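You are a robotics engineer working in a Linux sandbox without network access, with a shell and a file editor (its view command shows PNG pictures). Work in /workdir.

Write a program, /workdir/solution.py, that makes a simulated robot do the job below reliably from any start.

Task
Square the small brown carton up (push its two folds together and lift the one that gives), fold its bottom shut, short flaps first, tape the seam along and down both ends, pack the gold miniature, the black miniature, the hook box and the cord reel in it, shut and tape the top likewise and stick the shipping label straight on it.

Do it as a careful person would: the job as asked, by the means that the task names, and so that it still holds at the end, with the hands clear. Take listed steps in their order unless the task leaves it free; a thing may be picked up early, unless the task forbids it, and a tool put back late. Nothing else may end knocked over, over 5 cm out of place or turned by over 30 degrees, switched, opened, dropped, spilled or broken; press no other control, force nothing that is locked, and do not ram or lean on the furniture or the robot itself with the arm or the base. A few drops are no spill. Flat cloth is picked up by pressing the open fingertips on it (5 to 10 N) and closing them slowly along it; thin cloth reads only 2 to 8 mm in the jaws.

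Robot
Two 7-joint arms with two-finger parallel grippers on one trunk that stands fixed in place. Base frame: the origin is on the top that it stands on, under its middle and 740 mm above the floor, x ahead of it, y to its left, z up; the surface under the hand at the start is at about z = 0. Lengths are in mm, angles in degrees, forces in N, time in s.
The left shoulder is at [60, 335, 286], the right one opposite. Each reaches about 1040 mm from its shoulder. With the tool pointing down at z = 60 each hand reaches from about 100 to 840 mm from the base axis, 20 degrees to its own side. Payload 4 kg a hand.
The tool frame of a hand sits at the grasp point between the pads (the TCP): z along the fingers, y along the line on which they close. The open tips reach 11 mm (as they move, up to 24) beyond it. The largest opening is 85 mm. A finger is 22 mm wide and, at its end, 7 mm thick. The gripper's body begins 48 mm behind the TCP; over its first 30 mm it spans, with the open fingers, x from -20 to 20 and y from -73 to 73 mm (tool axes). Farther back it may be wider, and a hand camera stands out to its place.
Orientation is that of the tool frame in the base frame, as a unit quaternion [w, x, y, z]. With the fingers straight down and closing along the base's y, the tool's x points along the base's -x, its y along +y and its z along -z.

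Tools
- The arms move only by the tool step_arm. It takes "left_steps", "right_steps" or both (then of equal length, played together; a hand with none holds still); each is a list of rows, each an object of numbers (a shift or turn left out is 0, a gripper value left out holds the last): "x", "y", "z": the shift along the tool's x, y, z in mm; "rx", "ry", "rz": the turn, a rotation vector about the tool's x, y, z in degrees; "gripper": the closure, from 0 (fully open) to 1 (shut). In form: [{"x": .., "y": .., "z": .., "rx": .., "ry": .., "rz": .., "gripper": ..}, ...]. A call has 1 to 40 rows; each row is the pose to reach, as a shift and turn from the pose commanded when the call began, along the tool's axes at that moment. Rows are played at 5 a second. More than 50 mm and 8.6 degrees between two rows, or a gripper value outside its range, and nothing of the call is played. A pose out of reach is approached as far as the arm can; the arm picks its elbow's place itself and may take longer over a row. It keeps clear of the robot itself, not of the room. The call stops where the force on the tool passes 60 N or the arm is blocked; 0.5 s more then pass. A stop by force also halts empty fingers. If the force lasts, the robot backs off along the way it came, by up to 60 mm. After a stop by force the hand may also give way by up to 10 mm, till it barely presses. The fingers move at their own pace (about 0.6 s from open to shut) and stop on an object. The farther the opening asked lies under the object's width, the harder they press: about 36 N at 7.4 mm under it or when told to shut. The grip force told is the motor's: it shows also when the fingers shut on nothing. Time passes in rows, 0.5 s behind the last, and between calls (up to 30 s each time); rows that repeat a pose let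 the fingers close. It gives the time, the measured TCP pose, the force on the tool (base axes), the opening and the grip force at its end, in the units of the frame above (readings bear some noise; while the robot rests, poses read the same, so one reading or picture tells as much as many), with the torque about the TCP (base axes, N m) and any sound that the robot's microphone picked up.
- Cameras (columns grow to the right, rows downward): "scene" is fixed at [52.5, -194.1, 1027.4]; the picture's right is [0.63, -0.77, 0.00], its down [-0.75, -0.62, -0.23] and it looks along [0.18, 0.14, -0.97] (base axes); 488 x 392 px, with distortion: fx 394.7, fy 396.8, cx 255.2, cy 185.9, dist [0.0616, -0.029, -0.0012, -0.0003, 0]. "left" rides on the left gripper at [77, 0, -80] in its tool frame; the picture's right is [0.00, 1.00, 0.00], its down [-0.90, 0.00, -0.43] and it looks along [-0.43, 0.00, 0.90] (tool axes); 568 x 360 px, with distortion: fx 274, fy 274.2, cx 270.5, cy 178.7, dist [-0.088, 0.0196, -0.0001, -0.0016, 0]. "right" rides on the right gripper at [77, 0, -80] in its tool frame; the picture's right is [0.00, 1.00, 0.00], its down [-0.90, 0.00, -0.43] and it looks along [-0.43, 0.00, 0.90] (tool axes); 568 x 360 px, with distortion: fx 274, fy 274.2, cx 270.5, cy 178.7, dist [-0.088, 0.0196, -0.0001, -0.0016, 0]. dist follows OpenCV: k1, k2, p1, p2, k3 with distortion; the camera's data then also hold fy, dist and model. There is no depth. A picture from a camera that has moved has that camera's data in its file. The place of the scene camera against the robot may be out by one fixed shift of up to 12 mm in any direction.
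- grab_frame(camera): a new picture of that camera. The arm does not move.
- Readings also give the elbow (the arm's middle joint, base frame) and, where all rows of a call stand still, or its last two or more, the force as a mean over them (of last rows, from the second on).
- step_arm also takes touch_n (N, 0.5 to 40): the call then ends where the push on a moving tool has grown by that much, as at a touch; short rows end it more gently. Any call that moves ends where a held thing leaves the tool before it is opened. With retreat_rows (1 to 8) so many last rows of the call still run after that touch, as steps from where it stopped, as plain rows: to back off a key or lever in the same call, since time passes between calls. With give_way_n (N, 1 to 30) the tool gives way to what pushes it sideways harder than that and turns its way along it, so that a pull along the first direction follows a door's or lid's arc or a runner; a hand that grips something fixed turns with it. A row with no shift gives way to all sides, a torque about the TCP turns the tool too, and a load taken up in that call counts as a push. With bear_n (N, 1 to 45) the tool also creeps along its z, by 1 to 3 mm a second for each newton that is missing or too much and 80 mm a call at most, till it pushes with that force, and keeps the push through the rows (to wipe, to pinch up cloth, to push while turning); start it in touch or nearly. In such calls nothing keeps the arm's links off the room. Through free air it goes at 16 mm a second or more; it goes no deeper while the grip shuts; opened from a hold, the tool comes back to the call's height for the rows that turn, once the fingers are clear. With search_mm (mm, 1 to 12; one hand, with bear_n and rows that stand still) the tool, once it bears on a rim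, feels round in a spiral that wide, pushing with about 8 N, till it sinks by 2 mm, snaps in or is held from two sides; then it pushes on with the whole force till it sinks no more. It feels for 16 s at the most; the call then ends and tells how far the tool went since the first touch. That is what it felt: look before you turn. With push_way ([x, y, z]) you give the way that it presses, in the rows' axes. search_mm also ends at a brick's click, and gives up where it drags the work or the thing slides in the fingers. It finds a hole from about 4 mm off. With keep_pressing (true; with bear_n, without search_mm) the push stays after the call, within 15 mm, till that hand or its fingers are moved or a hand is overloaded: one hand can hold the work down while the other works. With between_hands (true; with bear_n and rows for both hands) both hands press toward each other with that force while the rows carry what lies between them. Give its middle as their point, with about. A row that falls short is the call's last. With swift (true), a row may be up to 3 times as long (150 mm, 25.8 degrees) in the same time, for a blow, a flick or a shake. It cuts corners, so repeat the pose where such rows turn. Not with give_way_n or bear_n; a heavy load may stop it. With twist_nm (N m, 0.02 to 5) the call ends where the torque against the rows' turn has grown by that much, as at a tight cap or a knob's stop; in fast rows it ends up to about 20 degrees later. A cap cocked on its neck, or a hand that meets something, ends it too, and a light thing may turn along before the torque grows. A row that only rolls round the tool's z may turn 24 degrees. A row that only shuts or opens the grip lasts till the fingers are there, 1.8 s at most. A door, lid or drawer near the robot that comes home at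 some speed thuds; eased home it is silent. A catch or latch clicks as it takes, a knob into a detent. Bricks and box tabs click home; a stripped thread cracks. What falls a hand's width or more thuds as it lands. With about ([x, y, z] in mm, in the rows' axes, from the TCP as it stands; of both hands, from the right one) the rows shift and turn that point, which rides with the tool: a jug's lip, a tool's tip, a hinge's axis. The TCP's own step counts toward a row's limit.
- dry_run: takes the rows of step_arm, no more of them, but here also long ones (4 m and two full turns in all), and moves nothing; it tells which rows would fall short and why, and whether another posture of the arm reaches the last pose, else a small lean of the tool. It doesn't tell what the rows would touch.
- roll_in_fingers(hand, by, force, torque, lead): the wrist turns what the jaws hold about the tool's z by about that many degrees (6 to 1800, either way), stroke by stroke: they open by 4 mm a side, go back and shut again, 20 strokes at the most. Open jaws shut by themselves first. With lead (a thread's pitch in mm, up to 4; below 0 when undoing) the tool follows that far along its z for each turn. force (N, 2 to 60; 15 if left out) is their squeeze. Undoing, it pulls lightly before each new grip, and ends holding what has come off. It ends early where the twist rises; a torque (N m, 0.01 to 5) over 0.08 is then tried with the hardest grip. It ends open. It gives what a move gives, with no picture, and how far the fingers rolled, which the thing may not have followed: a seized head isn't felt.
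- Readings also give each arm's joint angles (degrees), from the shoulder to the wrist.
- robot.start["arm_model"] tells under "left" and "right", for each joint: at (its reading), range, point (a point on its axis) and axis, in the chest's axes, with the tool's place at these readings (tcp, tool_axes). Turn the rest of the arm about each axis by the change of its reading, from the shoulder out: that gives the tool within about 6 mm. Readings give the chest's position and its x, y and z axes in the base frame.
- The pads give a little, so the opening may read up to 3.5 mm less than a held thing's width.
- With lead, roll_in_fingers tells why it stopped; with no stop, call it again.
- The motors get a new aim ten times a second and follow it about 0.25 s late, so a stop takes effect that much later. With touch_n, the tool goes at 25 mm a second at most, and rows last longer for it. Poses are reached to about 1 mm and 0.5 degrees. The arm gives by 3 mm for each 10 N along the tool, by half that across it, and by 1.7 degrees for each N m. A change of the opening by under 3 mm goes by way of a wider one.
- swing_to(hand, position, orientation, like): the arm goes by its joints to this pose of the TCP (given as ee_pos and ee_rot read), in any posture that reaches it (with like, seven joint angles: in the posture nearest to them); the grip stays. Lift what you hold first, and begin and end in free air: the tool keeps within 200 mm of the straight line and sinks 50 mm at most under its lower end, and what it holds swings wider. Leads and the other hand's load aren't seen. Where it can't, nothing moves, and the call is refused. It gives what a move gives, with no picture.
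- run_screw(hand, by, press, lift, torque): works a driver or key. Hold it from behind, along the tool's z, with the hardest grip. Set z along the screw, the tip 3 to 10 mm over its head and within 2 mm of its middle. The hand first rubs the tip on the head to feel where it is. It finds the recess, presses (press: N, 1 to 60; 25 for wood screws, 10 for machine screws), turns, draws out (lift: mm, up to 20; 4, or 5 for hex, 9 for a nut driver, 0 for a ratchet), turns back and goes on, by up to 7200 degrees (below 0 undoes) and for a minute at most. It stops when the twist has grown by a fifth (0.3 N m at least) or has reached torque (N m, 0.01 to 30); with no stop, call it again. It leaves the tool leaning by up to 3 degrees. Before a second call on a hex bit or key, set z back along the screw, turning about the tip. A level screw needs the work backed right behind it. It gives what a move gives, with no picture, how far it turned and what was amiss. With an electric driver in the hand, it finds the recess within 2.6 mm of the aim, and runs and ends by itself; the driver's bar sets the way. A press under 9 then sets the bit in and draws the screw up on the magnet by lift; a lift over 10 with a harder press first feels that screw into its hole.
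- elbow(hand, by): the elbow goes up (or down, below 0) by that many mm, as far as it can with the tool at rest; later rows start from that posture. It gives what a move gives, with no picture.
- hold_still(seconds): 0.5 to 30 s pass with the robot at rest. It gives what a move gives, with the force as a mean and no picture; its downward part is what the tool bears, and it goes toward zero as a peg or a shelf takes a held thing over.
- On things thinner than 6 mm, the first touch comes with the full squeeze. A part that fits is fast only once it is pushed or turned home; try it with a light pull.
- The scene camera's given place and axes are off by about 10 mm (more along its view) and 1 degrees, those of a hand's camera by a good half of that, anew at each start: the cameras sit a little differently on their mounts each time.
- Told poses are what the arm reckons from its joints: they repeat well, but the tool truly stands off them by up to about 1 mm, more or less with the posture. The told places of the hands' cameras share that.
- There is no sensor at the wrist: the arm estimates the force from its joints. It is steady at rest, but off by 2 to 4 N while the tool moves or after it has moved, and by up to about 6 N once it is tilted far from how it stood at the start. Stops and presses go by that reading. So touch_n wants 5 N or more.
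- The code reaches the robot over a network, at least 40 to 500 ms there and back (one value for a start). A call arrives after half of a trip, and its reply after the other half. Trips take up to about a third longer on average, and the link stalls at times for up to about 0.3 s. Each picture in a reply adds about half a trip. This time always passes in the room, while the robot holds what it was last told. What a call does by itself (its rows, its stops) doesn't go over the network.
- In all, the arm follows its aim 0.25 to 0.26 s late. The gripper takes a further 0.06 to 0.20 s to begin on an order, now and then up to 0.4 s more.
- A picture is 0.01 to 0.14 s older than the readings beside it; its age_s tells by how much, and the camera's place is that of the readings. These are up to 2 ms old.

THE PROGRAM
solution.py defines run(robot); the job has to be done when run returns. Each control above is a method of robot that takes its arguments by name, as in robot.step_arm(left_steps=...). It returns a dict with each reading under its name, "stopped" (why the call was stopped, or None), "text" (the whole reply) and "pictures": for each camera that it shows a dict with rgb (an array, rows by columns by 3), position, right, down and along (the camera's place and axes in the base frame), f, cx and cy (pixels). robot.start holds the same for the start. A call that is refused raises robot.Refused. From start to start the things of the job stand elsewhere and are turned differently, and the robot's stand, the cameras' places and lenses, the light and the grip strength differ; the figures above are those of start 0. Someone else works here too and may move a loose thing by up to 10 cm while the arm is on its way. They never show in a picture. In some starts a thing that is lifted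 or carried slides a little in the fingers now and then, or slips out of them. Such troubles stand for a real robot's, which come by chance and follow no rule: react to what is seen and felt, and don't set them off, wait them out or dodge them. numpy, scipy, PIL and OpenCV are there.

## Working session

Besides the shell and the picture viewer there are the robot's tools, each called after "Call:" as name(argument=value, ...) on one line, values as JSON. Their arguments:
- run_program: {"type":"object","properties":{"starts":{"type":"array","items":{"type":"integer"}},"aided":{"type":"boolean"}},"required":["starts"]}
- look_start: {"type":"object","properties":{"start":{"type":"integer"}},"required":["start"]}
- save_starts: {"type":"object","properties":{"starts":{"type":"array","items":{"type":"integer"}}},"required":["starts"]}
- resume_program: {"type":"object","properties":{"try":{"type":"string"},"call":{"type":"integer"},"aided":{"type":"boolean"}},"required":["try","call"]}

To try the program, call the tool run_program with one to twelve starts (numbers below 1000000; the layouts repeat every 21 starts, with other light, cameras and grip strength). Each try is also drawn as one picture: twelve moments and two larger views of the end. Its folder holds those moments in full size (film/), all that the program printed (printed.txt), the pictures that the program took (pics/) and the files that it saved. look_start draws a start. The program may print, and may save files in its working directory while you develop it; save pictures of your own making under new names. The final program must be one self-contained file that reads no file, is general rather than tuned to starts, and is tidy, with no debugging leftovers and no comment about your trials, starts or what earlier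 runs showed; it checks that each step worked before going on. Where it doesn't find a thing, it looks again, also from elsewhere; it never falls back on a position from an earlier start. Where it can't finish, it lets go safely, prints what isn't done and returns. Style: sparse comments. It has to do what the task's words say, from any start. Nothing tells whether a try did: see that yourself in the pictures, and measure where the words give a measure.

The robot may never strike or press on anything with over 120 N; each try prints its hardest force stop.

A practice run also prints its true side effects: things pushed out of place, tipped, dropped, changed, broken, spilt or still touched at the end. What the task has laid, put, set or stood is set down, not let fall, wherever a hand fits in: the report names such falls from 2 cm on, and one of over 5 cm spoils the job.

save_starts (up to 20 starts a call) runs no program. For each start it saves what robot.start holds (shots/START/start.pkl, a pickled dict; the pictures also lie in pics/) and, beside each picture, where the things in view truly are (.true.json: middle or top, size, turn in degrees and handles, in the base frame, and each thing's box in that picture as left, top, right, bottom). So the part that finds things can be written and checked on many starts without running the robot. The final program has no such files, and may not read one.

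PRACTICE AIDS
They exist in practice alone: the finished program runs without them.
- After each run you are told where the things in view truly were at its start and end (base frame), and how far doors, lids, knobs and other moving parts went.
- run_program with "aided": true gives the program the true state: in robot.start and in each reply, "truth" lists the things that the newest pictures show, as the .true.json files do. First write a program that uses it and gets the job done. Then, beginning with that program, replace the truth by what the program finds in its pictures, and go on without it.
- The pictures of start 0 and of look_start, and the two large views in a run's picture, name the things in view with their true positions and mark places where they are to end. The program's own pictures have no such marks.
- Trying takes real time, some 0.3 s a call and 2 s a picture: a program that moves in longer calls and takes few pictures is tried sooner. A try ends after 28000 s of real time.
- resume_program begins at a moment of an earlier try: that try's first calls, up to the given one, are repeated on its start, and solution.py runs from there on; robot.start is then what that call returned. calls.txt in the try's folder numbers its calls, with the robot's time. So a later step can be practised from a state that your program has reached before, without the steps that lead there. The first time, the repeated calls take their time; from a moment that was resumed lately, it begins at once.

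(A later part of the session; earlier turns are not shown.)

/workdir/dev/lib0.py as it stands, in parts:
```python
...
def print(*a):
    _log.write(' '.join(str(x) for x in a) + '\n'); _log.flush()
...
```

```bash
cd /workdir; sed -n 380,760p src/p5.py
```

```text
                rig.move(right=self.over_gun(gun, 55) + (55,), v=25)
                if rig.move(right=self.over_gun(gun, 0), v=5, touch_n=12) and 17 < rig.grip('right', 0) < 27:
                    self.hub = hub_in_hand(rig.look('right'), rig.pose('right'))
                    if self.hub is not None and np.abs(self.hub).max() < 9:
                        rig.load['right'] = gun_balls(*ON_GUN)
                        del rig.things['tape gun']
                        return gun
                rig.grip('right', 55)
                rig.move(right=self.over_gun(gun, 160), v=25)
            self.note('tape gun', self.seek('tape gun', find_gun, 'right', self.gun.c, 30))
        raise Trouble("the tape gun's handle wasn't caught")

    def stow_gun(self, home):
        rig = self.rig
        self.park('right')
        rig.travel('right', self.over_gun(home, 160), -35)
        self.follow_gun()
        rig.move(right=self.over_gun(home, 15), v=25)
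        rig.move(right=self.over_gun(home, -1), v=3, hold=2)
        rig.load['right'] = NOTHING
        rig.grip('right', 55)
        rig.move(right=self.over_gun(home, 160), v=25)
        self.note('tape gun', home)
        self.park('right')

    def follow_gun(self):
        """Allows for how the gun has slid in the fingers."""
        rig = self.rig
        now = hub_in_hand(rig.look('right'), rig.pose('right'))
        if now is not None:
            slide = now - self.hub
            back = rot(Y, -slide[3])
            self.on_gun = ON_GUN[0] - back @ slide[:3], back @ ON_GUN[1]
            rig.load['right'] = gun_balls(*self.on_gun)

    def tape(self, top):
        """Runs the gun up the left end, along the seam and down the right end, and cuts."""
        rig, box = self.rig, self.box

        def gun(y, z, steep):
            return self.gun_pose(gun_at(y, top + z, steep))

        def press(y, z, steep, give):
            """Moves the roller in from y until the end wall pushes it back by give; returns its aim."""
            side = np.sign(y)
            for _ in range(8):
                rig.move(right=gun(y, z, steep), within=box, v=3, hold=2)
                missing = give - side * rig.give('right', (ROLLER - self.on_gun[0]) @ self.on_gun[1]) @ box.R[:, 1]
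                if missing < .7:
                    return y
                y -= side * min(1.2 * missing, 5)
            raise Trouble("the tape gun didn't meet the carton")

        def holding(z):
            return touching(V(0, 80, top + z), frame(V(0, -.3, -1), Y), Z, 85)

        rig.travel('right', box.put(gun(TUBE[1] / 2 + 50, 25, 78)), -40 if top > 150 else -20)
        self.follow_gun()
        astride = shifted(rig.aim['left'], -4 * Z)
        rig.move(astride, box.put(gun(TUBE[1] / 2 + 28, -52, 82)), v=20)
        start = press(TUBE[1] / 2 + 8, -52, 82, 9)
        end = start - TUBE[1]
        rig.move(right=[gun(start, -12, 82), gun(start + 2, -5, 82)], within=box, v=6)
        corner = [gun(start - 1 + 9 * np.cos(a), 9 * np.sin(a) - 2, 82) for a in np.radians([22, 45, 67, 90])]
        rig.move(right=corner + [gun(start - 14, 7, 80), gun(start - 29, 7, 78)], within=box, v=4, hold=1)
        rig.move([shifted(astride, box.R @ by) for by in (V(-20, 0, 40), V(-100, -10, 70), V(-115, 100, 115), V(-80, 230, 160))])
        rig.move(right=[gun(40, 7, 70), gun(-40, 7, 55), gun(end + 19, 7, 40)], within=box, v=8, hold=1)
        rig.travel('left', box.put(holding(90)))
        rig.move([holding(40), holding(10)], within=box, v=15)
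        rig.move(holding(-8), within=box, v=4, hold=2)
        # A flap may overhang the wall, and the roller would wedge on it.
        corner = [gun(end - y, z, 20) for y, z in ((2, 9), (8, 7), (13, 3), (16, -4), (16, -18))]
        rig.move(right=[gun(end + 8, 8, 22)] + corner, within=box, v=4, w=4)
        end = press(end - 11, -22, 20, 5)
        rig.move(right=gun(end, -58, 20), within=box, v=4, hold=1)
        rig.move(right=[gun(end - 1, -56, 50), gun(end - 3, -56, 58)], within=box, w=3.5, hold=2)
        rig.move(right=[gun(end - 33, -45, 58), gun(end - 53, 0, 60)], within=box, v=10)
        rig.move([holding(40), holding(130)], within=box)

    def use_gun(self, top):
        """Fetches the gun, tapes and puts it back. If it slips out, it is picked up again."""
        rig, home, taped = self.rig, None, False
        for _ in range(3):
            lying = self.grasp_gun()
            home = home or lying
            try:
                rig.move(right=self.over_gun(lying, 160), v=25)
                if not taped:
                    self.park('right')
                    self.tape(top)
                    taped = True
                return self.stow_gun(home)
            except Slipped as slip:
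                print(slip)
                rig.load['right'], near = NOTHING, ground(rig.pose('right')[0])
                self.draw_back(['right'])
                self.note('tape gun', self.seek('tape gun', find_gun, 'right', near, 200))
            except Trouble:
                with suppress(Trouble):
                    self.draw_back()
                    self.set_height(top + FLAP)
                    self.park('left')
                    self.stow_gun(home)
                raise
        raise Trouble('the tape gun kept slipping out')

    def seal(self, top):
        withdraw = self.fold_short_flaps(top)
        for _ in range(2):
            self.fold_long_flaps(top, withdraw)
            self.locate(True, ['right'])
            self.use_gun(top)
            views = self.locate(True)
            if min(tape_on_end(views, self.box, side) for side in (1, -1)) > .06:
                return
            withdraw = None
        raise Trouble("the tape doesn't run down both ends")

    # ---- turning over and packing

    def set_aslant(self):
        """Moves the carton, between two fingertips, to where the right arm has room to turn it over."""
        rig, box = self.rig, self.box
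        goal = Block((262, self.work_place().c[1], 0), 15, box.size)

        def hands(at, z, gap):
            return [at.put(touching(V(0, s * (TUBE[1] / 2 + gap), z), frame(V(-.45, -.45 * s, -1), s * Y), s * Y)) for s in (1, -1)]

        for hand, pose in zip(HANDS, hands(box, 235, 25)):
            rig.travel(hand, pose)
        rig.move(*hands(box, 235, 25), hold=2)
        rig.move(*hands(box, 150, 22), v=25)
        rig.move(*hands(box, 150, 2), v=8)
        rig.move(*hands(box, 150, -4), v=3, hold=2)
        self.check_squeeze(box)
        self.move_carton([hands(between(box, goal, k), 158, -4) for k in np.linspace(0, 1, 9)] + [hands(goal, 149, -4)], v=6, hold=2)
        rig.move(*hands(goal, 149, 15), v=5)
        rig.move(*hands(goal, 235, 25), v=25)
        self.box = goal
        self.note('carton', goal)

    def turn_over(self):
        """The right hand's open fingers turn the carton about the left hand's fingertips."""
        self.set_aslant()
        rig, box = self.rig, self.box
        middle, half = box.size[2] / 2, TUBE[1] / 2

        def hands(z, angle, pitch, gap):
            Q = rot(Y, angle)
            return (box.put(touching(z * Z + Q @ (12.5 * Z) + (half + gap) * Y, frame(V(-.64, -.74, -1), Y), Y)),
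                    box.put(rolling(z * Z + Q @ (19.5 * Z) - (half + gap) * Y, rot(X, -pitch) @ Q @ frame(Y, -Z), -Y, 85)))

        hover = [shifted(pose, 110 * Z) for pose in hands(middle, 0, 35, 25)]
        for hand, pose in zip(HANDS, hover):
            rig.travel(hand, pose)
        rig.move(*hover, hold=2)
        rig.move(*hands(middle, 0, 35, 25), v=25)
        rig.move(*hands(middle, 0, 35, 2), v=8)
        rig.move(*hands(middle, 0, 35, -4), v=3, hold=2)
        self.check_squeeze(box)
        way = [hands(middle + (175 - middle) * k, 0, 35 * (1 - k), -4) for k in np.linspace(0, 1, 9)[1:]]
        way += [hands(175, angle, 0, -4) for angle in range(6, 181, 6)]
        way += [hands(175 + (middle - 167) * k, 180, 33 * k, -4) for k in np.linspace(0, 1, 9)[1:]]
        self.move_carton(way, hold=1)
        self.check_squeeze(box)
        rig.move(*hands(middle - 1, 180, 33, -4), v=3, hold=2)
        left, right = hands(middle, 180, 33, 15)
        rig.move(left, right, v=4)
        rig.move(shifted(left, 170 * Z), shifted(right, box.R @ V(0, -40, 45)), v=25)
        self.bring()

    def grasp(self, name, failed):
        """The best way to pick the thing up: hand, the thing turned to suit it, the hand's tilt and the elbow's swivel."""
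        rig, item = self.rig, self.items[name]
        length, width, height = item.size
        ways = [Block(item.c, item.yaw + turn, item.size) for turn in range(0, 360, 30 if length == width else 180)]
        ways += [Block(item.c, item.yaw + turn, (width, length, height)) for turn in (90, 270) if width < length < 72]
        blocks = [b for key, thing in rig.things.items() for b in thing if key not in (name, 'board')] + ROOM
        options = []
        for hand, way, tilt, swivel in product(HANDS, ways, (0, -20, 20), (0, -20, 20)):
            p, R = way.put(holding(way.size, tilt))
            (q, margin), (_, above) = (posture(hand, p - back * R[:, 2], R, swivel) for back in (0, 120))
            if min(margin, above) > 5 and all(np.abs(q - old).max() > 15 for old in failed):
                A, rest = arm_balls(hand, q, 85), arm_balls(other(hand), posture(other(hand), *PARK[other(hand)])[0], 85)
                near = arm_balls(hand, q, min(way.size[1] + 22, 85))
                room = min([block_gap(near, b) for b in blocks] + [ball_gap(A, np.vstack([rest, COLUMNS[other(hand)]])) - 40,
                           ball_gap(A, MAST) - 20, ball_gap(A[:-14], np.vstack([A[-7:], COLUMNS[hand]])) - 25])
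                effort = (.2 * abs(q[6] - rig.joints(hand)[6]) + abs(swivel) - 20 * SIDE[hand] + abs(tilt) * (2 + height / 40)
                          + 2 * (way.size[1] - width))
                options += [(8 * min(room, 15) + 4 * min(margin, above, 15) - effort, q, hand, way, tilt, swivel)] * bool(room > 0)
        if not options:
            raise Trouble(f'neither hand can get at the {name}')
        return max(options, key=lambda o: o[0])[1:]

    def pick(self, name, failed):
        """Lifts the thing; returns the hand, the thing as that holds it and the hand's tilt."""
        rig = self.rig
        q, hand, item, tilt, swivel = self.grasp(name, failed)
        width, known = item.size[1], self.items[name]

        def above(back):
            p, R = item.put(holding(item.size, tilt))
            return p - back * R[:, 2], R

        self.park(other(hand))
        rig.travel(hand, above(120), swivel)
        seen = self.item_finder(name, [(known.size, known.c[2])])([rig.look_past_fingers(hand)], known.c, 12)
        if not seen or (np.abs((seen.c - known.c) @ known.R)[:2] > (16, 9)).any():
            raise Slipped(f"the {name} isn't where it was")
        item = Block((seen.c + known.c) / 2, item.yaw + wrap(seen.yaw - known.yaw, 180) / 2 * (item.size[0] != width), item.size)
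        failed.append(q)
        try:
            rig.go(hand, above(40) + (min(width + 22, 85),), v=25, hold=1)
            caught = rig.go(hand, above(0), v=5, touch_n=10) and abs(rig.grip(hand, width - 9) - width + 1) <= 4
        except Trouble:
            caught = False
        if not caught:
            rig.grip(hand, min(width + 22, 85))
            rig.go(hand, above(120))
            raise Slipped(f"the {name} wasn't caught")
        failed.pop()
        del rig.things[name]
        p, R = above(0)
        rig.load[hand] = np.array([(*(item.at(x, 0, width / 2) - p) @ R, width * .6) for x in np.linspace(-.5, .5, 5) * abs(item.size[0] - width)])
        rig.go(hand, [(p + 15 * Z, R), above(120)], v=30)
        return hand, item, tilt

    def pack_one(self, name, failed):
        rig = self.rig
        hand, item, tilt = self.pick(name, failed)
        width = item.size[1]
        spot, lean = packing_place(name, item.size, tilt, list(self.packed.values()))
        p, R = self.box.put(spot.put((holding(item.size, tilt)[0], holding(item.size, lean)[1])))
        rig.travel(hand, (p + (WALLS + FLAP + 40 - spot.c[2]) * Z, R))
        rig.go(hand, (p + (22 + abs(tilt - lean)) * Z, R), v=25)
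        rig.go(hand, (p - 1.5 * Z, R), v=3, touch_n=8)
        if rig.width(hand) < width - 5:
            raise Slipped(f'the {name} slipped out of the {hand} hand')
        rig.load[hand] = NOTHING
        rig.grip(hand, min(width + 8, 85))
        rig.go(hand, [(p + 45 * Z, R), (self.box.at(spot.c[0] / 2, spot.c[1], 260), R)], v=25)
        self.packed[name] = spot
        del self.items[name]

    def find_again(self, name, near):
        """Looks for a thing that has been moved or has fallen, in the carton too."""
        self.rig.things.pop(name, None)
        lies = list(product(ways_to_lie(name), (0, BOARD[2])))
        item = self.seek(name, self.item_finder(name, lies), 'left', near, 120)
        if self.box.distance(item.at(z=20)) < 0:
            self.packed[name] = Block((item.c - self.box.c) @ self.box.R, item.yaw - self.box.yaw, item.size)
            del self.items[name]
        else:
            self.note(name, item)

    def pack(self):
        rig = self.rig
        for name in ITEMS:
            failed = []
            for _ in range(6):
                if name in self.packed:
                    break
                try:
                    self.pack_one(name, failed)
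                except Slipped as slip:
                    print(slip)
                    near = self.items[name].c
                    for hand in HANDS:
                        if len(rig.load[hand]):
                            near, rig.load[hand] = (near + rig.pose(hand)[0]) / 2, NOTHING
                            rig.go(hand, (ground(rig.aim[hand][0], 290), rig.aim[hand][1]))
                        rig.grip(hand, 85)
                    self.park('right')
                    self.find_again(name, near)
            if name not in self.packed:
                raise Trouble(f"the {name} couldn't be packed")
        self.locate(False)

    # ---- the label

    def peel_label(self):
        """Lifts the label's loose end on one finger, pinches it and draws the label off the feeder.

        Returns how the label lies in the fingers, or None if the hand met something."""
        rig, label = self.rig, self.label
        rig.travel('right', (V(380, -560, 330), DOWN))
        right_arm = np.vstack([rig.balls('right'), COLUMNS['right']])

        def room(turn):
            pose = label.put(pinching(V(-12 - LABEL[0] / 2, 0, -2), 30, (0, 0, turn)))
            arm = arm_balls('left', posture('left', *pose[:2])[0], 30)
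            return min(ball_gap(arm, right_arm) - 37, block_gap(arm, self.box), 3) - .1 * abs(turn)

        lie = V(0, 0, max(range(-9, 19, 3), key=room))

        def edge(x, z, width, y=0):
            return pinching(V(x - LABEL[0] / 2, y, z), width, lie)

        rig.travel('left', label.put(edge(0, 120, 30, 70)))
        rig.move([edge(0, 100, 30, 70), edge(-14, 40, 30, 15)], within=label, v=25)
        if not rig.move([edge(-14, 25, 30, 10), edge(-12, -2, 30)], within=label, v=5, hold=1, touch_n=12):
            rig.move([edge(-14, 40, 30, 15), edge(0, 120, 30, 70)], within=label, v=25)
            return None
        rig.move([edge(0, 0, 30), edge(3, 8, 30), edge(10, 20, 30)], within=label, v=3, hold=1)
        rig.move([edge(10, 20, width) for width in (24, 18, 12, 6, 0)], within=label, hold=3)
        rig.move([edge(x, z, 0) for x, z in ((14, 30), (25, 55), (35, 85), (40, 115), (40, 170))], within=label, v=5, hold=2)
        return lie

    def fetch_label(self, goal):
        """Brings the label over its place and returns how it lies in the fingers."""
        rig = self.rig
        for _ in range(4):
            self.note('label', self.seek('label', find_label, 'right', self.label.c, 20))
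            lie = self.peel_label()
            if lie is not None:
                rig.move(pinching(laying(0, 50), 0, lie), within=goal, v=15, w=4, hold=3)
                for eye in ((250, 30, 230), (240, 90, 270), (200, 130, 310)):
                    view = rig.look_from('right', [goal.at(*eye)], goal.at(25, 0, 100))
                    slide = view and label_in_hand(view, Block(goal.at(*laying(0, 50)), goal.yaw, LABEL))
                    if slide is not None:
                        return lie + slide[:3] + 5 * X
                view = rig.look_from('right', [self.label.c + V(x, -120, 300) for x in (0, 60)], self.label.c)
                if view and not find_label([view], self.label.c, 120):
                    return lie
            self.park('left')
        raise Trouble("the label didn't come off the feeder")

    def lay_label(self, goal, slide):
        """Sets the label's free end down and rolls it on; the right hand holds it while the left comes unstuck."""
        rig = self.rig
        rig.move(pinching(laying(0, 8), 0, slide), within=goal, v=10, w=3, hold=3)
        rig.move([pinching(laying(lying), 0, slide) for lying in (0, 45, 78)], within=goal, v=4, hold=2)
        rig.travel('right', goal.put(rubbing(20, 0, 90)))
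        rig.move(right=[rubbing(20, 0, 40), rubbing(20, 0, 10)], within=goal, v=15)
        rig.move(right=rubbing(20, 0, -4), within=goal, v=3, hold=2)
        loose = pinching(laying(78), 20, slide)
        rig.move(loose, within=goal, hold=3)
        rig.move([shifted(loose, by) for by in (V(-25, 0, -2), V(-70, 0, 5))], within=goal, v=4, hold=1)
        rig.move(shifted(loose, V(-110, 0, 110)), rubbing(45, 0, 30), within=goal)

    def rub_label(self, goal):
        """Strokes the label down toward the left hand, which backs the carton."""
        rig, box = self.rig, self.box

        def backing(gap, z):
            return touching(V(-30, TUBE[1] / 2 + gap, z), frame(V(-.42, -.45, -1), Y), Y, 85)

        rig.travel('left', box.put(backing(25, 190)))
        rig.move([backing(25, 190), backing(20, 70)], within=box, v=25)
        rig.move(backing(1, 70), within=box, v=5)
        for y in (0, -19, 19, -36, 36):
            rig.move(right=[rubbing(48, y, 8), rubbing(48, y, -4), rubbing(-54, y, -4), rubbing(-54, y, 8)], within=goal, v=12)
        rig.move([box.put(backing(20, 70)), box.put(backing(30, 200))], goal.put(rubbing(20, 0, 130)), v=25)

    def stick_label(self):
        goal = Block(self.box.at(-47, 0, WALLS), self.box.yaw - 90, LABEL)
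        self.lay_label(goal, self.fetch_label(goal))
        self.rub_label(goal)
        self.park('left')
        label = find_label(self.locate(True, ['right']), goal.c, 30, WALLS + 1)
        if not label or abs(wrap(label.yaw - self.box.yaw, 90)) > 4:
            raise Trouble("the label wasn't seen lying straight on the carton")


def run(robot):
    job = Job(robot)
    steps = job.steps()
    for k, (_, step) in enumerate(steps):
        try:
            step()
        except Exception as trouble:
            print(f"Stopped: {trouble}. Not done: {', '.join(name for name, _ in steps[k:])}.")
            job.give_up()
            return
```

```bash
cd /workdir; cat dev/post.py; cat /tmp/b1.py; cat dev/pic.py; ls runs | tail -40 | tr '\n' ' '; ls runs/068_start95; grep -il slip runs/*/printed.txt
```

```text
# ================= development harness
import pickle, base64, traceback, sys, time as _time
np.set_printoptions(precision=1, suppress=True, linewidth=200)
STATE = FIRST = None; LAST = None; SIM = globals().get('SIM', False)
_log = open('log.txt', 'w')
def log(*a):
    _log.write(' '.join(' '.join(str(x).split()).replace('[ ', '[').replace(' ]', ']') for x in a) + '\n'); _log.flush()
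def _truth(r):
    out = []
    for t in r.get('truth', []):
        nm = t['name']
        if nm.startswith('small brown'):
            nm = nm[19:]
            if nm == 'inside': out.append(f"in{t['top']}/{t['yaw']}")
            elif nm == '' and 'yaw' in t: out.append(f"body{t['centre']}/{t['yaw']}/{t.get('tilt')}")
            elif nm == 'left wall': out.append(f"W={t['now']:.0f}")
            elif 'flap' in nm and abs(t['now']) > 2.5: out.append(f"{nm[0]}{nm.split()[1][0].upper()}={t['now']:.0f}")
        elif 'centre' in t and 'yaw' in t:
            k = (tuple(t['centre']), t['yaw'], t.get('tilt'))
            if _seen.get(nm) != k: out.append(f"{nm}{t['centre']}/{t['yaw']}/{t.get('tilt')}"); _seen[nm] = k
    s = ' '.join(sorted(out)).replace('.0', '').replace(', ', ',')
    if s and s != _seen.get(0): log('      T', s)
    _seen[0] = s
_seen = {}
class Spy:
    def __init__(s, r): s.r, s.start, s.Refused, s.n = r, r.start, r.Refused, 0
    def __getattr__(s, name):
        def call(**k):
            s.n += 1
            try: r = getattr(s.r, name)(**k)
            except s.Refused as e: log(s.n, 'REFUSED', name, e); raise
            if name == 'grab_frame': log(s.n, 'picture', k['camera']); _truth(r)
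            for line in r.get('text', '').split('\n'):
                if 'short' in line or 'reach' in line: log(s.n, 'SHORT', line[-200:])
            if r.get('sound'): log(s.n, 'SOUND', r['sound'])
            if r.get('stopped') and 'changed by' not in r['stopped']: log(s.n, 'STOP', r['stopped'][:110], *[(h[0], r[h + '_ee_pos'], r[h + '_force']) for h in HANDS])
            return r
        return call
def _where():
    f = sys._getframe(2)
    while f and type(f.f_locals.get('self')).__name__ != 'Job': f = f.f_back
    return f'{f.f_code.co_name}:{f.f_lineno}' if f else ''
def _show(rig, h, tag):
    l = rig.last
    log(rig.robot.n, f"{l['time']:.0f}s", tag, h[0], np.round(rig.pose(h)[0]).astype(int), 'd', rig.give(h), 'F', np.round(l[h + '_force']).astype(int), 'w', round(rig.width(h), 1), *(['g', rig.give(h, (ROLLER - ON_GUN[0]) @ ON_GUN[1])] if 'tape' in tag and h == 'right' or 'press' in tag else []), *(['q', np.round(rig.joints(h)).astype(int)] if 'travel' in tag else []))
_move, _travel, _note = Rig.move, Rig.travel, Job.note
def move(rig, left=None, right=None, **k):
    w = _where()
    if SIM: rig.robot.r.tag = w
    try: r = _move(rig, left, right, **k)
    finally:
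        for h, x in zip(HANDS, (left, right)):
            if x is not None: _show(rig, h, w + (' TOUCH' if rig.last['stopped'] else ''))
        _truth(rig.last)
    return r
def travel(rig, h, *a):
    w = _where()
    if SIM: rig.robot.r.tag = w + '*'
    try: _travel(rig, h, *a)
    finally: _show(rig, h, w + ' travel')
def note(job, name, b): log('   note', name, b.c, round(b.yaw, 1), b.size); _note(job, name, b)
Rig.move, Rig.travel, Job.note = move, travel, note
def _tell(name, show=lambda r: r):
    f = globals()[name]
    def g(*a, **k):
        r = f(*a, **k); log('   =', name, *([r.c, round(r.yaw, 1), r.size, 'q', _Q[-1:]] if isinstance(r, Block) else [show(r)])); return r
    globals()[name] = g
_Q = []; _fit = fit
def fit(*a, **k):
    r = _fit(*a, **k); _Q.append(round(float(r[2]), 2)); return r
for _n in ('find_flat', 'find_label', 'find_gun', 'find_item', 'find_box', 'hub_in_hand', 'label_in_hand'): _tell(_n)
_tell('tape_on_end', lambda r: r * 100); _tell('plan_rise', lambda r: f'{r[0].knots[0]} {r[0].knots[3]} {r[1]:.1f}')
_tell('calibrate', len)
def _flat(x):
    if isinstance(x, Block): return ('Block', x.c, x.yaw, x.size)
    if isinstance(x, Rise): return ('Rise', x.x, x.fold, x.z)
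    if isinstance(x, dict): return {k: _flat(v) for k, v in x.items()}
    return [_flat(v) for v in x] if isinstance(x, list) else x
def _unflat(x):
    if isinstance(x, tuple) and len(x) == 4 and isinstance(x[0], str) and x[0] == 'Block': return Block(*x[1:])
    if isinstance(x, tuple) and len(x) == 4 and isinstance(x[0], str) and x[0] == 'Rise':
        r = Rise(x[1]); r.fold, r.z = x[2:]; return r
    if isinstance(x, dict): return {k: _unflat(v) for k, v in x.items()}
    return [_unflat(v) for v in x] if isinstance(x, list) else x
def save(job, name):
    if not SIM:
        pickle.dump((_flat({k: v for k, v in vars(job).items() if k != 'rig'}), _flat({k: v for k, v in vars(job.rig).items() if k not in ('robot', 'random', 'last')}), {k: v for k, v in job.rig.last.items() if k not in ('pictures', 'truth')}, job.rig.robot.n), open(f'state_{name}_{job.rig.robot.n}.pkl', 'wb'))
def load(robot):
    spy = Spy(robot)
    if not STATE: return Job(spy)
    a, b, last, spy.n = pickle.loads(base64.b64decode(STATE))
    if 'left_ee_pos' not in robot.start: spy.start = last
    job = Job(spy); vars(job).update(_unflat(a)); vars(job.rig).update(_unflat(b)); return job
def _saving(name):
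    f = getattr(Job, name)
    def g(job, *a): save(job, name + ''.join(str(x) for x in a if isinstance(x, int))); return f(job, *a)
    setattr(Job, name, g)
_saving('tape')
def run(robot):
    job = load(robot); _truth(robot.start)
    try:
        if 'custom' in globals(): return custom(job, job.rig)
        for k, (name, step) in list(enumerate(job.steps()))[int(FIRST or 0):LAST]:
            log('==', k, name); save(job, k); step()
        log('== finished'); save(job, 'end')
    except Trouble as e: log('TROUBLE', e); print('TROUBLE', e); SIM or robot.grab_frame(camera='scene'); job.give_up()
    except Exception: log(traceback.format_exc()); print(traceback.format_exc()[-600:])
exec(open('/workdir/dev/pic.py').read())
def prep(run):
    d=glob.glob(f'/workdir/runs/{run}*')[0]
    if os.path.exists(d+'/prep.pkl'): return pickle.load(open(d+'/prep.pkl','rb'))
    m={h:np.zeros(6) for h in HANDS}
    fs=sorted(glob.glob(d+'/pics/*t.png'))[:10]
    vs=[load(f,m) for f in fs]; calibrate(vs,list(m.values()))
    st=(None,dict(mounts=m,table={h:table_colour([v for v in vs if v.hand==h]) for h in HANDS}))
    pickle.dump(st,open(d+'/prep.pkl','wb')); return st
import sys, json, glob, os, time, pickle; sys.path.insert(0, "/workdir/dev")
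exec(open('/workdir/dev/data.py').read())
exec(''.join(open(f'/workdir/src/{p}.py').read() for p in ('p3', 'p4', 'p5')))
def state(run, name='*'):
    fs = sorted(glob.glob(f'/workdir/runs/{run}*/state_{name}_*.pkl'), key=lambda f: int(f.split('_')[-1][:-4]))
    return pickle.load(open(fs[-1], 'rb'))
def pics(run, pat='t'): return sorted(glob.glob(f'/workdir/runs/{run}*/pics/*{pat}.png'))
def view(f, st, width=85):
    v = load(f, st[1]['mounts']); v.hidden[:] = 0
    b = placed(hand_balls(width)[:19], *v.tool); b[:, 3] += 4; v.hide(np.vstack([b, MAST + (0, 0, 0, 4)] + [c + (0, 0, 0, 7) for c in COLUMNS.values()]))
    v.sort_colours(st[1]['table'][v.hand]); return v
def unflat(x):
    if isinstance(x, tuple) and len(x) == 4 and isinstance(x[0], str) and x[0] == 'Block': return Block(*x[1:])
    if isinstance(x, dict): return {k: unflat(v) for k, v in x.items()}
    return [unflat(v) for v in x] if isinstance(x, list) else x
def job_of(run, name):
    a, b, last, n = state(run, name)
    class R: start = last
    job = Job(R); vars(job).update(unflat(a)); vars(job.rig).update(unflat(b)); return job
def pics_until(run, n):
    d = glob.glob(f'/workdir/runs/{run}*')[0]; k = sum(1 for l in open(d + '/log.txt') if ' picture ' in l and 'scene' not in l and int(l.split()[0]) <= n)
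    return [x for x in sorted(glob.glob(d + '/pics/*t.png')) if not os.path.basename(x).startswith('000')][:k]
063_start7 063_start8 064_start7 065_start7 066_start42 066_start43 066_start45 066_start46 066_start49 066_start51 066_start52 066_start53 066_start55 066_start56 066_start58 066_start59 067_start62 067_start63 067_start65 067_start68 067_start69 067_start71 067_start72 067_start75 067_start77 067_start78 067_start81 067_start82 068_start100 068_start101 068_start83 068_start84 068_start85 068_start87 068_start88 068_start91 068_start94 068_start95 068_start97 068_start98 calls.txt
film
film.png
pics
prep.pkl
printed.txt
solution.py
runs/066_start43/printed.txt
runs/066_start45/printed.txt
runs/068_start95/printed.txt
```

View /workdir/start0/pics/000_left.png

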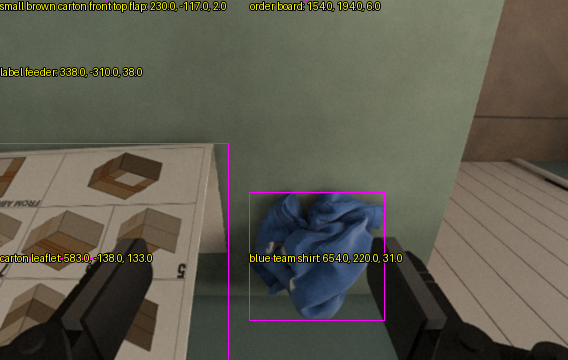

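```bash
cd /workdir; ls runs/068_start95/pics | tr '\n' ' '; cat runs/068_start95/printed.txt; grep -n "" runs/068_start95/calls.txt | tail -5 | cut -c1-200; python3 - <<'E'
import cv2,glob,numpy as np
fs=sorted(glob.glob('/workdir/runs/068_start95/pics/*left.png'))
print(len(fs))
ims=[cv2.imread(f) for f in (fs[1],fs[4],fs[-10],fs[-9])]
cv2.imwrite('/workdir/m0.png',np.vstack([np.hstack(ims[:2]),np.hstack(ims[2:])]))
E
```

```text
000_left.json 000_left.png 000_right.json 000_right.png 000_scene.json 000_scene.png 007_left.json 007_left.png 009_left.json 009_left.png 014_left.json 014_left.png 016_left.json 016_left.png 020_right.json 020_right.png 024_right.json 024_right.png 030_right.json 030_right.png 032_right.json 032_right.png 036_right.json 036_right.png 044_left.json 044_left.png 045_right.json 045_right.png 052_left.json 052_left.png 054_right.json 054_right.png 061_left.json 061_left.png 062_right.json 062_right.png 109_left.json 109_left.png 114_right.json 114_right.png 139_right.json 139_right.png 142_right.json 142_right.png 148_right.json 148_right.png 152_right.json 152_right.png 161_right.json 161_right.png 191_right.json 191_right.png 200_left.json 200_left.png 204_right.json 204_right.png 206_right.json 206_right.png 246_left.json 246_left.png 250_right.json 250_right.png 253_left.json 253_left.png 268_left.json 268_left.png 287_right.json 287_right.png 304_left.json 304_left.png 315_left.json 315_left.png 317_left.json 317_left.png 320_left.json 320_left.png 323_left.json 323_left.png 325_left.json 325_left.png 327_left.json 327_left.png the load slipped out of the left hand
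Stopped: the cord reel wasn't found. Not done: pack it, shut and tape the top, stick the label on.
281:281 755.4 s grab_frame
282:282 756.9 s step_arm
283:283 758.3 s step_arm
284:284 759.5 s step_arm
285:285 761.0 s step_arm
20
```

View /workdir/m0.png

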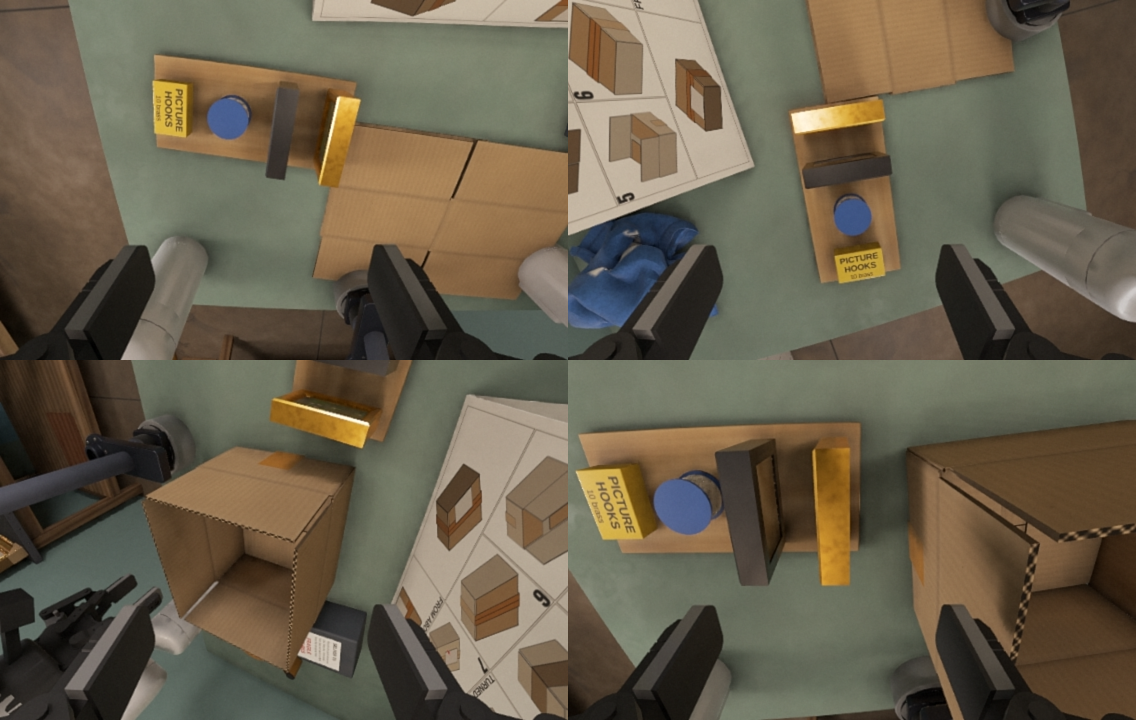

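```bash
cd /workdir; cat src/p1.py; grep -n "def hand_balls" -A28 src/p0.py; grep -n "def reach" -A5 src/p0.py; grep -n "class Block" -A50 src/p0.py
```

```text
# ---------------------------------------------------------------- pictures

def on_bench(P):
    return (P[..., 0] > -55) & (P[..., 1] < 395) & (P[..., 1] > -700)


class View:
    """A picture of a hand camera. mount holds the camera's true turn and shift against its told place."""

    def __init__(self, picture, mount):
        self.rgb = np.asarray(picture['rgb'], np.uint8)
        self.K = np.array([[picture['f'], 0, picture['cx']], [0, picture.get('fy', picture['f']), picture['cy']], [0, 0, 1]])
        self.dist = V(*picture.get('dist', [0] * 5))
        self.told = V(*picture['position']), np.column_stack([picture[k] for k in ('right', 'down', 'along')])
        self.mount = mount
        self.hidden = np.zeros(self.rgb.shape[:2], np.uint8)
        self.maps = {}

    def logs(self):
        return np.log(cv2.GaussianBlur(np.float32(self.rgb), (0, 0), .8) + 4)

    def sort_colours(self, table):
        """table: the log colour of the table top as this camera sees it."""
        L = self.logs() - np.float32(table)
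        red, light, blue = L[..., 0] - L[..., 1], L[..., 1], L[..., 2] - L[..., 1]
        burnt = self.rgb.min(2) > 205
        green = (red < .085) & (red > -.15) & (blue > -.2) & (blue < .085) & ~burnt
        neutral = (blue > 0) & (red < .25) & ((red > .04) | (red > -.02) & (blue > .085)) | burnt
        if green.mean() > .05:
            light = light - np.median(light[green])
        glare = (light > .4) & (red > .04)
        self.tint = red, blue
        self.maps = {name: np.float32(m) for name, m in dict(
            table=green,
            card=(red > .17) & (red < .8) & (blue < -.03),
            yellow=(blue < -.56) & (red < .62) | glare & (blue < .03) & (red < .3) & (light > .42),
            dark=(light < -.08) & (red > .05) & (red < .3) & (blue > -.06) & (blue < .3),
            blue=blue > .3,
            white=neutral & (light > .25),
            paper=neutral & (light > -.2),
            red=(red > .33) & (blue > .12 - .37 * red)).items()}

    def sample(self, image, pixels, outside=0):
        at = np.float32(pixels).reshape(pixels.shape[0], -1, 2)
        return cv2.remap(image, at, None, cv2.INTER_LINEAR, borderValue=outside)

    def unseen(self, pixels):
        return self.sample(np.float32(self.hidden), pixels, 1) > .01

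    def pose(self):
        p, R = self.told
        return p + R @ self.mount[3:], R @ rmat(self.mount[:3])

    def pixels(self, P):
        p, R = self.pose()
        Q = (P - p) @ R
        x, y = (Q[..., i] / np.maximum(Q[..., 2], 1) for i in (0, 1))
        k1, k2, p1, p2, k3 = self.dist
        r = np.minimum(x * x + y * y, 2.2)
        s = 1 + r * (k1 + r * (k2 + r * k3))
        return np.stack([self.K[0, 0] * (x * s + 2 * p1 * x * y + p2 * (r + 2 * x * x)) + self.K[0, 2],
                         self.K[1, 1] * (y * s + p1 * (r + 2 * y * y) + 2 * p2 * x * y) + self.K[1, 2]], -1)

    def own_rays(self, pixels):
        xy = cv2.undistortPoints(np.float64(pixels).reshape(-1, 1, 2), self.K, self.dist)[:, 0]
        return unit(np.c_[xy, np.ones(len(xy))])

    def hide(self, balls):
        p, R = self.pose()
        for ball in balls:
            d = ball[:3] - p
            if d @ R[:, 2] > ball[3] + 5:
                A = frame(d, R[:, 0] + 1e-3)
                r = ball[3] / np.sqrt(max(1 - (ball[3] / np.linalg.norm(d)) ** 2, .1))
                t = np.linspace(0, 2 * np.pi, 12, endpoint=False)[:, None]
                rim = self.pixels(ball[:3] + r * (np.cos(t) * A[:, 0] + np.sin(t) * A[:, 1]))
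                cv2.fillConvexPoly(self.hidden, cv2.convexHull(np.clip(rim, -3000, 3000).astype(np.int32)), 1)


def calibrate(views, mounts):
    """Finds the cameras' mounts from features that several views share; returns where the features are."""
    sift = cv2.SIFT_create(contrastThreshold=.012)
    found = []
    for v in views:
        grey = cv2.cvtColor(v.rgb, cv2.COLOR_RGB2GRAY)
        keys, marks = sift.detectAndCompute(cv2.normalize(grey, None, 0, 255, cv2.NORM_MINMAX), 1 - v.hidden)
        # OpenCV's SIFT reports its points a quarter of a pixel too far right and down.
        found.append((v.own_rays(np.array([k.pt for k in keys]) - .25), marks))
    tracks = {}
    for i, j in combinations(range(len(views)), 2):
        (pi, Ri), (pj, Rj) = views[i].pose(), views[j].pose()
        a, b = found[i][0] @ Ri.T, found[j][0] @ Rj.T
        near = np.abs(unit(np.cross(a, pj - pi)) @ b.T) < .06
        cost = np.sqrt(np.maximum((found[i][1] ** 2).sum(1)[:, None] + (found[j][1] ** 2).sum(1) - 2 * found[i][1] @ found[j][1].T, 0))
        cost[~near] = 1e4
        two = np.partition(cost, 1, axis=1)
        for m, n in enumerate(cost.argmin(1)):
            if two[m, 0] < min(.7 * two[m, 1], 230) and cost[:, n].argmin() == m:
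                track = tracks.setdefault((i, m), {(i, m)}) | tracks.setdefault((j, n), {(j, n)})
                tracks.update(dict.fromkeys(track, track))
    tracks = sorted({tuple(sorted(t)) for t in tracks.values() if len({i for i, _ in t}) == len(t)})
    track, view = np.array([(k, i) for k, t in enumerate(tracks) for i, _ in t]).T
    rays = np.array([found[i][0][m] for t in tracks for i, m in t])
    prior = np.tile([.5, .5, .5, 4, 4, 4], len(mounts))
    points = np.zeros((len(tracks), 3))

    def misses(x):
        for k, mount in enumerate(mounts):
            mount[:] = x[6 * k:6 * k + 6]
        p, R = (np.array(a)[view] for a in zip(*[v.pose() for v in views]))
        d = np.einsum('nij,nj->ni', R, rays)
        M = np.eye(3) - d[:, :, None] * d[:, None]
        A, B = np.tile(1e-9 * np.eye(3), (len(tracks), 1, 1)), np.zeros((len(tracks), 3, 1))
        np.add.at(A, track, M)
        np.add.at(B, track, M @ p[..., None])
        points[:] = np.linalg.solve(A, B)[:, :, 0]
        return 274 * (unit(points[track] - p) - d)

    x, good = np.zeros(len(prior)), np.ones(len(track), bool)
    for limit in (8, 2.5, 1.2, .9):
        bad = track[np.linalg.norm(misses(x), axis=1) > limit]
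        good = ~np.isin(track, bad)
        x = least_squares(lambda x: np.r_[misses(x)[good].ravel(), .5 * x / prior], x, x_scale=prior,
                          loss='soft_l1', f_scale=limit / 4, max_nfev=15).x
    misses(x)
    return points[np.unique(track[good])]


def table_colour(views):
    L = np.concatenate([v.logs()[v.hidden == 0][::7] for v in views])
    tint = L[:, [0, 2]] - L[:, 1:2]
    count, a, b = np.histogram2d(*tint.T, bins=(50, 60), range=((-.38, .12), (-.5, .1)))
    i, j = np.unravel_index(cv2.GaussianBlur(count, (0, 0), 2).argmax(), count.shape)
    return np.median(L[np.linalg.norm(tint - (a[i], b[j]), axis=1) < .06], axis=0)


def search(views, colour, size, z, centre, radius, yaws, against=None):
    """Places for a level rectangle of that colour at height z, the best first: middle, yaw and score (1 at most)."""
    step = 6. if max(size) > 200 else 3.
    n = int((radius + max(size) / 2 + 16) / step)
    u = np.arange(-n, n + 1) * step
    P = V(centre[0], centre[1], z) + u[:, None, None] * Y + u[None, :, None] * X
    votes, count, rim = 0, 0, 0
    for v in views:
        pixels = v.pixels(P)
        seen = np.float32(~v.unseen(pixels) & on_bench(P))
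        hit = v.sample(v.maps[colour], pixels)
        votes = votes + seen * (hit - (v.sample(v.maps[against], pixels) if against else 1 - hit))
        rim, count = rim + seen * hit, count + seen
    votes, rim = (np.float32(m / np.maximum(count, min(len(views), 2) * .7)) for m in (votes, rim))
    inner, outer = (tuple(int(round((s + d) / step / 2 - .5)) * 2 + 1 for s in size[:2]) for d in (0, 8 * step))
    scores = []
    for yaw in yaws:
        M = cv2.getRotationMatrix2D((n, n), float(yaw), 1)
        a, b = (cv2.warpAffine(m, M, m.shape) for m in (votes, rim))
        ring = (cv2.blur(b, outer) * np.prod(outer) - cv2.blur(b, inner) * np.prod(inner)) / (np.prod(outer) - np.prod(inner))
        scores.append(cv2.warpAffine(np.float32(cv2.blur(a, inner) - .7 * ring), M, a.shape, flags=cv2.WARP_INVERSE_MAP))
    best, turn = np.where(np.hypot(u[:, None], u) <= radius, np.max(scores, 0), -9), np.argmax(scores, 0)
    places = []
    while len(places) < 4 and best.max() > -.5:
        at = np.unravel_index(best.argmax(), best.shape)
        places.append((ground(P[at]), yaws[turn[at]], best[at]))
        best[np.linalg.norm(P - P[at], axis=2) < .45 * max(size[:2])] = -9
    return places


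def oblong(length, width, x=0., y=0.):
    return np.array([(1, -1), (1, 1), (-1, 1), (-1, -1)]) * (length / 2, width / 2) + (x, y)


def circle(radius, x=0., y=0.):
    t = np.linspace(0, 2 * np.pi, 24, endpoint=False)
    return radius * 1.005 * np.c_[np.cos(t), np.sin(t)] + (x, y)


def contour(plan, low, high, eye, edges):
    """Points and directions along the outline of a prism seen from eye, all in the prism's frame."""
    A, B = plan, np.roll(plan, -1, 0)
    facing = (B - A)[:, 1] * (eye[0] - A[:, 0]) - (B - A)[:, 0] * (eye[1] - A[:, 1]) > 0
    inner = 'inner' in edges
    lines = [(V(*a, low), V(*b, low)) for a, b, f in zip(A, B, facing) if f and 'foot' in edges]
    lines += [(V(*a, high), V(*b, high)) for a, b, f in zip(A, B, facing) if (inner or not f) and 'top' in edges]
    if high - low > 20:
        lines += [(V(*a, low), V(*a, high)) for a, f, g in zip(A, facing, np.roll(facing, 1)) if f != g or f and inner]
    points = [(a + (b - a) * t, unit(b - a)) for a, b in lines
              for t in np.linspace(0, 1, int(np.clip(np.linalg.norm(b - a) / 4, 1, 30)) + 2)[1:-1]]
    return np.array(points).reshape(-1, 2, 3).transpose(1, 0, 2)


def find_edges(view, colour, against, P, D, middle, span):
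    """For outline points P with directions D: where the picture has the edge, its normal, whether found and seen."""
    at = view.pixels(P)
    normal = unit((view.pixels(P + D) - at) @ np.array([[0, 1], [-1, 0]]) + 1e-9)
    normal *= np.sign(((at - view.pixels(middle)) * normal).sum(1))[:, None]
    s = np.arange(-span - 5, span + 5.1, .5)
    pixels = at[:, None] + s[:, None] * normal[:, None]
    inside = view.sample(view.maps[colour], pixels)
    rgb, unseen = view.sample(np.float32(view.rgb), pixels), view.unseen(pixels)
    if against == 'any':
        L = np.log(rgb + 4)
        outside = np.clip(np.linalg.norm(L - np.roll(L, 10, 1), axis=2) / .35, 0, 1)
    else:
        outside = view.sample(view.maps[against], pixels) if against else 1 - inside
    inside, outside = (cv2.blur(m * ~unseen, (5, 1)) for m in (inside, outside))
    slope = np.linalg.norm(np.roll(rgb, 1, 1) - np.roll(rgb, -1, 1), axis=2)
    step = (np.roll(inside, 5, 1) * np.roll(outside, -5, 1))[:, 10:-10]
    k = (step * (1 + np.sqrt(slope[:, 10:-10])) * (1 - .3 * np.abs(s[10:-10]) / span)).argmax(1)
    rows = np.arange(len(P))[:, None]
    window = k[:, None] + 10 + np.arange(-3, 4)
    weight = slope[rows, window] ** 2 + 1e-6
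    offset = (weight * s[window]).sum(1) / weight.sum(1)
    seen = ~unseen[:, len(s) // 2 - 6:len(s) // 2 + 7].any(1)
    return at + offset[:, None] * normal, normal, seen & (step[rows[:, 0], k] > .55), seen


def fit(views, parts, c, yaw, spans=(10, 5, 3), edges=('top', 'foot')):
    """Fits prisms (plan, low, high, colour, background) to the views: place, yaw and the share of the outline found."""
    x = V(c[0], c[1], yaw)
    for span in spans:
        found, total = [], 0
        c, R = ground(x), rot(Z, x[2])
        for v, (plan, low, high, colour, against) in product(views, parts):
            P, D = contour(plan, low, high, R.T @ (v.pose()[0] - c), edges)
            if len(P):
                middle = c + R @ V(*plan.mean(0), (low + high) / 2)
                at, normal, ok, seen = find_edges(v, colour, against, c + P @ R.T, D @ R.T, middle, span)
                found.append((v, P[ok], at[ok], normal[ok]))
                total += seen.sum()
        if sum(len(f[1]) for f in found) < 12:
            return c, x[2], 0.

        def misses(y):
            return np.concatenate([((v.pixels(ground(y) + P @ rot(Z, y[2]).T) - at) * normal).sum(1) for v, P, at, normal in found])

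        x0 = x
        x = least_squares(lambda y: np.r_[misses(y), .05 * (y - x0)], x, loss='cauchy', f_scale=span / 4).x
    return ground(x), x[2], (np.abs(misses(x)) < 1.5).sum() / total
165:def hand_balls(width):
166-    """The hand as balls (x, y, z, radius) in the tool frame; the first twelve are the fingertips."""
167-    r, k = reach(width), 43 + .12 * width
168-    balls = [(x, s * (width / 2 + 4), r - d, 5.5) for d in (5, 18, 32) for s in (-1, 1) for x in (-6, 6)]
169-    balls += [(0, s * (width / 2 + 12), r - 48, 14) for s in (-1, 1)]
170-    balls += [(0, y * k, -65, 20) for y in (-1, -.5, 0, .5, 1)]
171-    balls += [(80, 0, -88, 19), (55, 0, -105, 16), (42, 20, -152, 25), (42, -20, -152, 25)]
172-    return np.array(balls + [(0, 0, z, 42) for z in (-105, -140, -180, -225, -270)] + [(0, 0, -309, 50)])
173-
174-
175-def placed(balls, p, R):
176-    return np.c_[p + balls[:, :3] @ R.T, balls[:, 3]]
177-
178-
179-def arm_balls(hand, q, width):
180-    """Hand, then six balls of the forearm, then the elbow and seven of the upper arm."""
181-    p, R, J, _ = forward(hand, q)
182-    links = [np.r_[J[5] + (J[3] - J[5]) * t, 44] for t in np.linspace(.15, .85, 6)] + [np.r_[J[3], 58]]
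183-    links += [np.r_[J[3] + (J[1] - J[3]) * t, 46] for t in np.linspace(.12, .88, 7)]
184-    return np.vstack([placed(hand_balls(width), p, R), links])
185-
186-
187-def touching(point, R, out, width=0.):
188-    """Pose and opening at which the foremost edge of the fingertips meets a surface (normal: out) at point."""
189-    k = np.clip(R.T @ out / .06, -1, 1)
190-    return point - R @ V(-11 * k[0], -(7 + width / 2) * k[1], reach(width)), R, width
191-
192-
193-def rolling(point, R, out, width=0.):
160:def reach(width):
161-    """How far the fingertips stand out beyond the TCP."""
162-    return np.interp(width, [0, 20, 45, 65, 85], [24, 23.7, 21.5, 17.5, 11])
163-
164-
165-def hand_balls(width):
70:class Block:
71-    """An upright block; c is the middle of its underside."""
72-
73-    def __init__(self, c, yaw, size):
74-        self.c, self.yaw, self.size = V(*c), float(yaw), V(*size)
75-        self.R = rot(Z, yaw)
76-
77-    def at(self, x=0., y=0., z=0.):
78-        return self.c + self.R @ V(x, y, z)
79-
80-    def part(self, x, y, size, z=0.):
81-        return Block(self.at(x, y, z), self.yaw, size)
82-
83-    def put(self, pose):
84-        """A pose given in the block's frame, in the base frame."""
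85-        return (self.at(*pose[0]), self.R @ pose[1]) + tuple(pose[2:])
86-
87-    def corners(self):
88-        return self.c + np.array(list(product((-.5, .5), (-.5, .5), (0, 1)))) * self.size @ self.R.T
89-
90-    def distance(self, P):
91-        d = np.abs((P - self.at(z=self.size[2] / 2)) @ self.R) - self.size / 2
92-        return np.linalg.norm(np.maximum(d, 0), axis=-1) + np.minimum(d.max(-1), 0)
93-
94-    def gap(self, other):
95-        axes = np.hstack([self.R, other.R])
96-        a, b = self.corners() @ axes, other.corners() @ axes
97-        return np.maximum(a.min(0) - b.max(0), b.min(0) - a.max(0)).max()
98-
99-    def off(self, other, period=360):
100-        """How far the corners are from those of the same block elsewhere."""
101-        turn = np.radians(abs(wrap(self.yaw - other.yaw, period)))
102-        return np.linalg.norm(self.c - other.c) + turn * self.size[:2].max() / 2
103-
104-
105-def between(a, b, k):
106-    return Block(a.c + (b.c - a.c) * k, a.yaw + (b.yaw - a.yaw) * k, a.size)
107-
108-
109-# ---------------------------------------------------------------- the arms
110-
111-JOINTS = np.array([[60, 330, 157.6], [60, 335.4, 285.9], [60, 341.8, 496.3], [60, 335.4, 706.6],
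112-                   [60, 329, 915], [60, 328.8, 1021], [60, 328.7, 1188.4], [60, 328.7, 1330.5]])
113-AXES = np.array([-Z, Y, Z, Y, Z, Y, Z])
114-LOW, HIGH = V(-175, -126, -175, 2, -175, -117, -175), V(175, 126, 175, 145, 175, 117, 175)
115-SIDE = {'left': 1, 'right': -1}
116-CAMERA = V(77, 0, -80)
117-
118-
119-def forward(hand, q):
120-    """Tool position and axes, joint positions and joint axes."""
```

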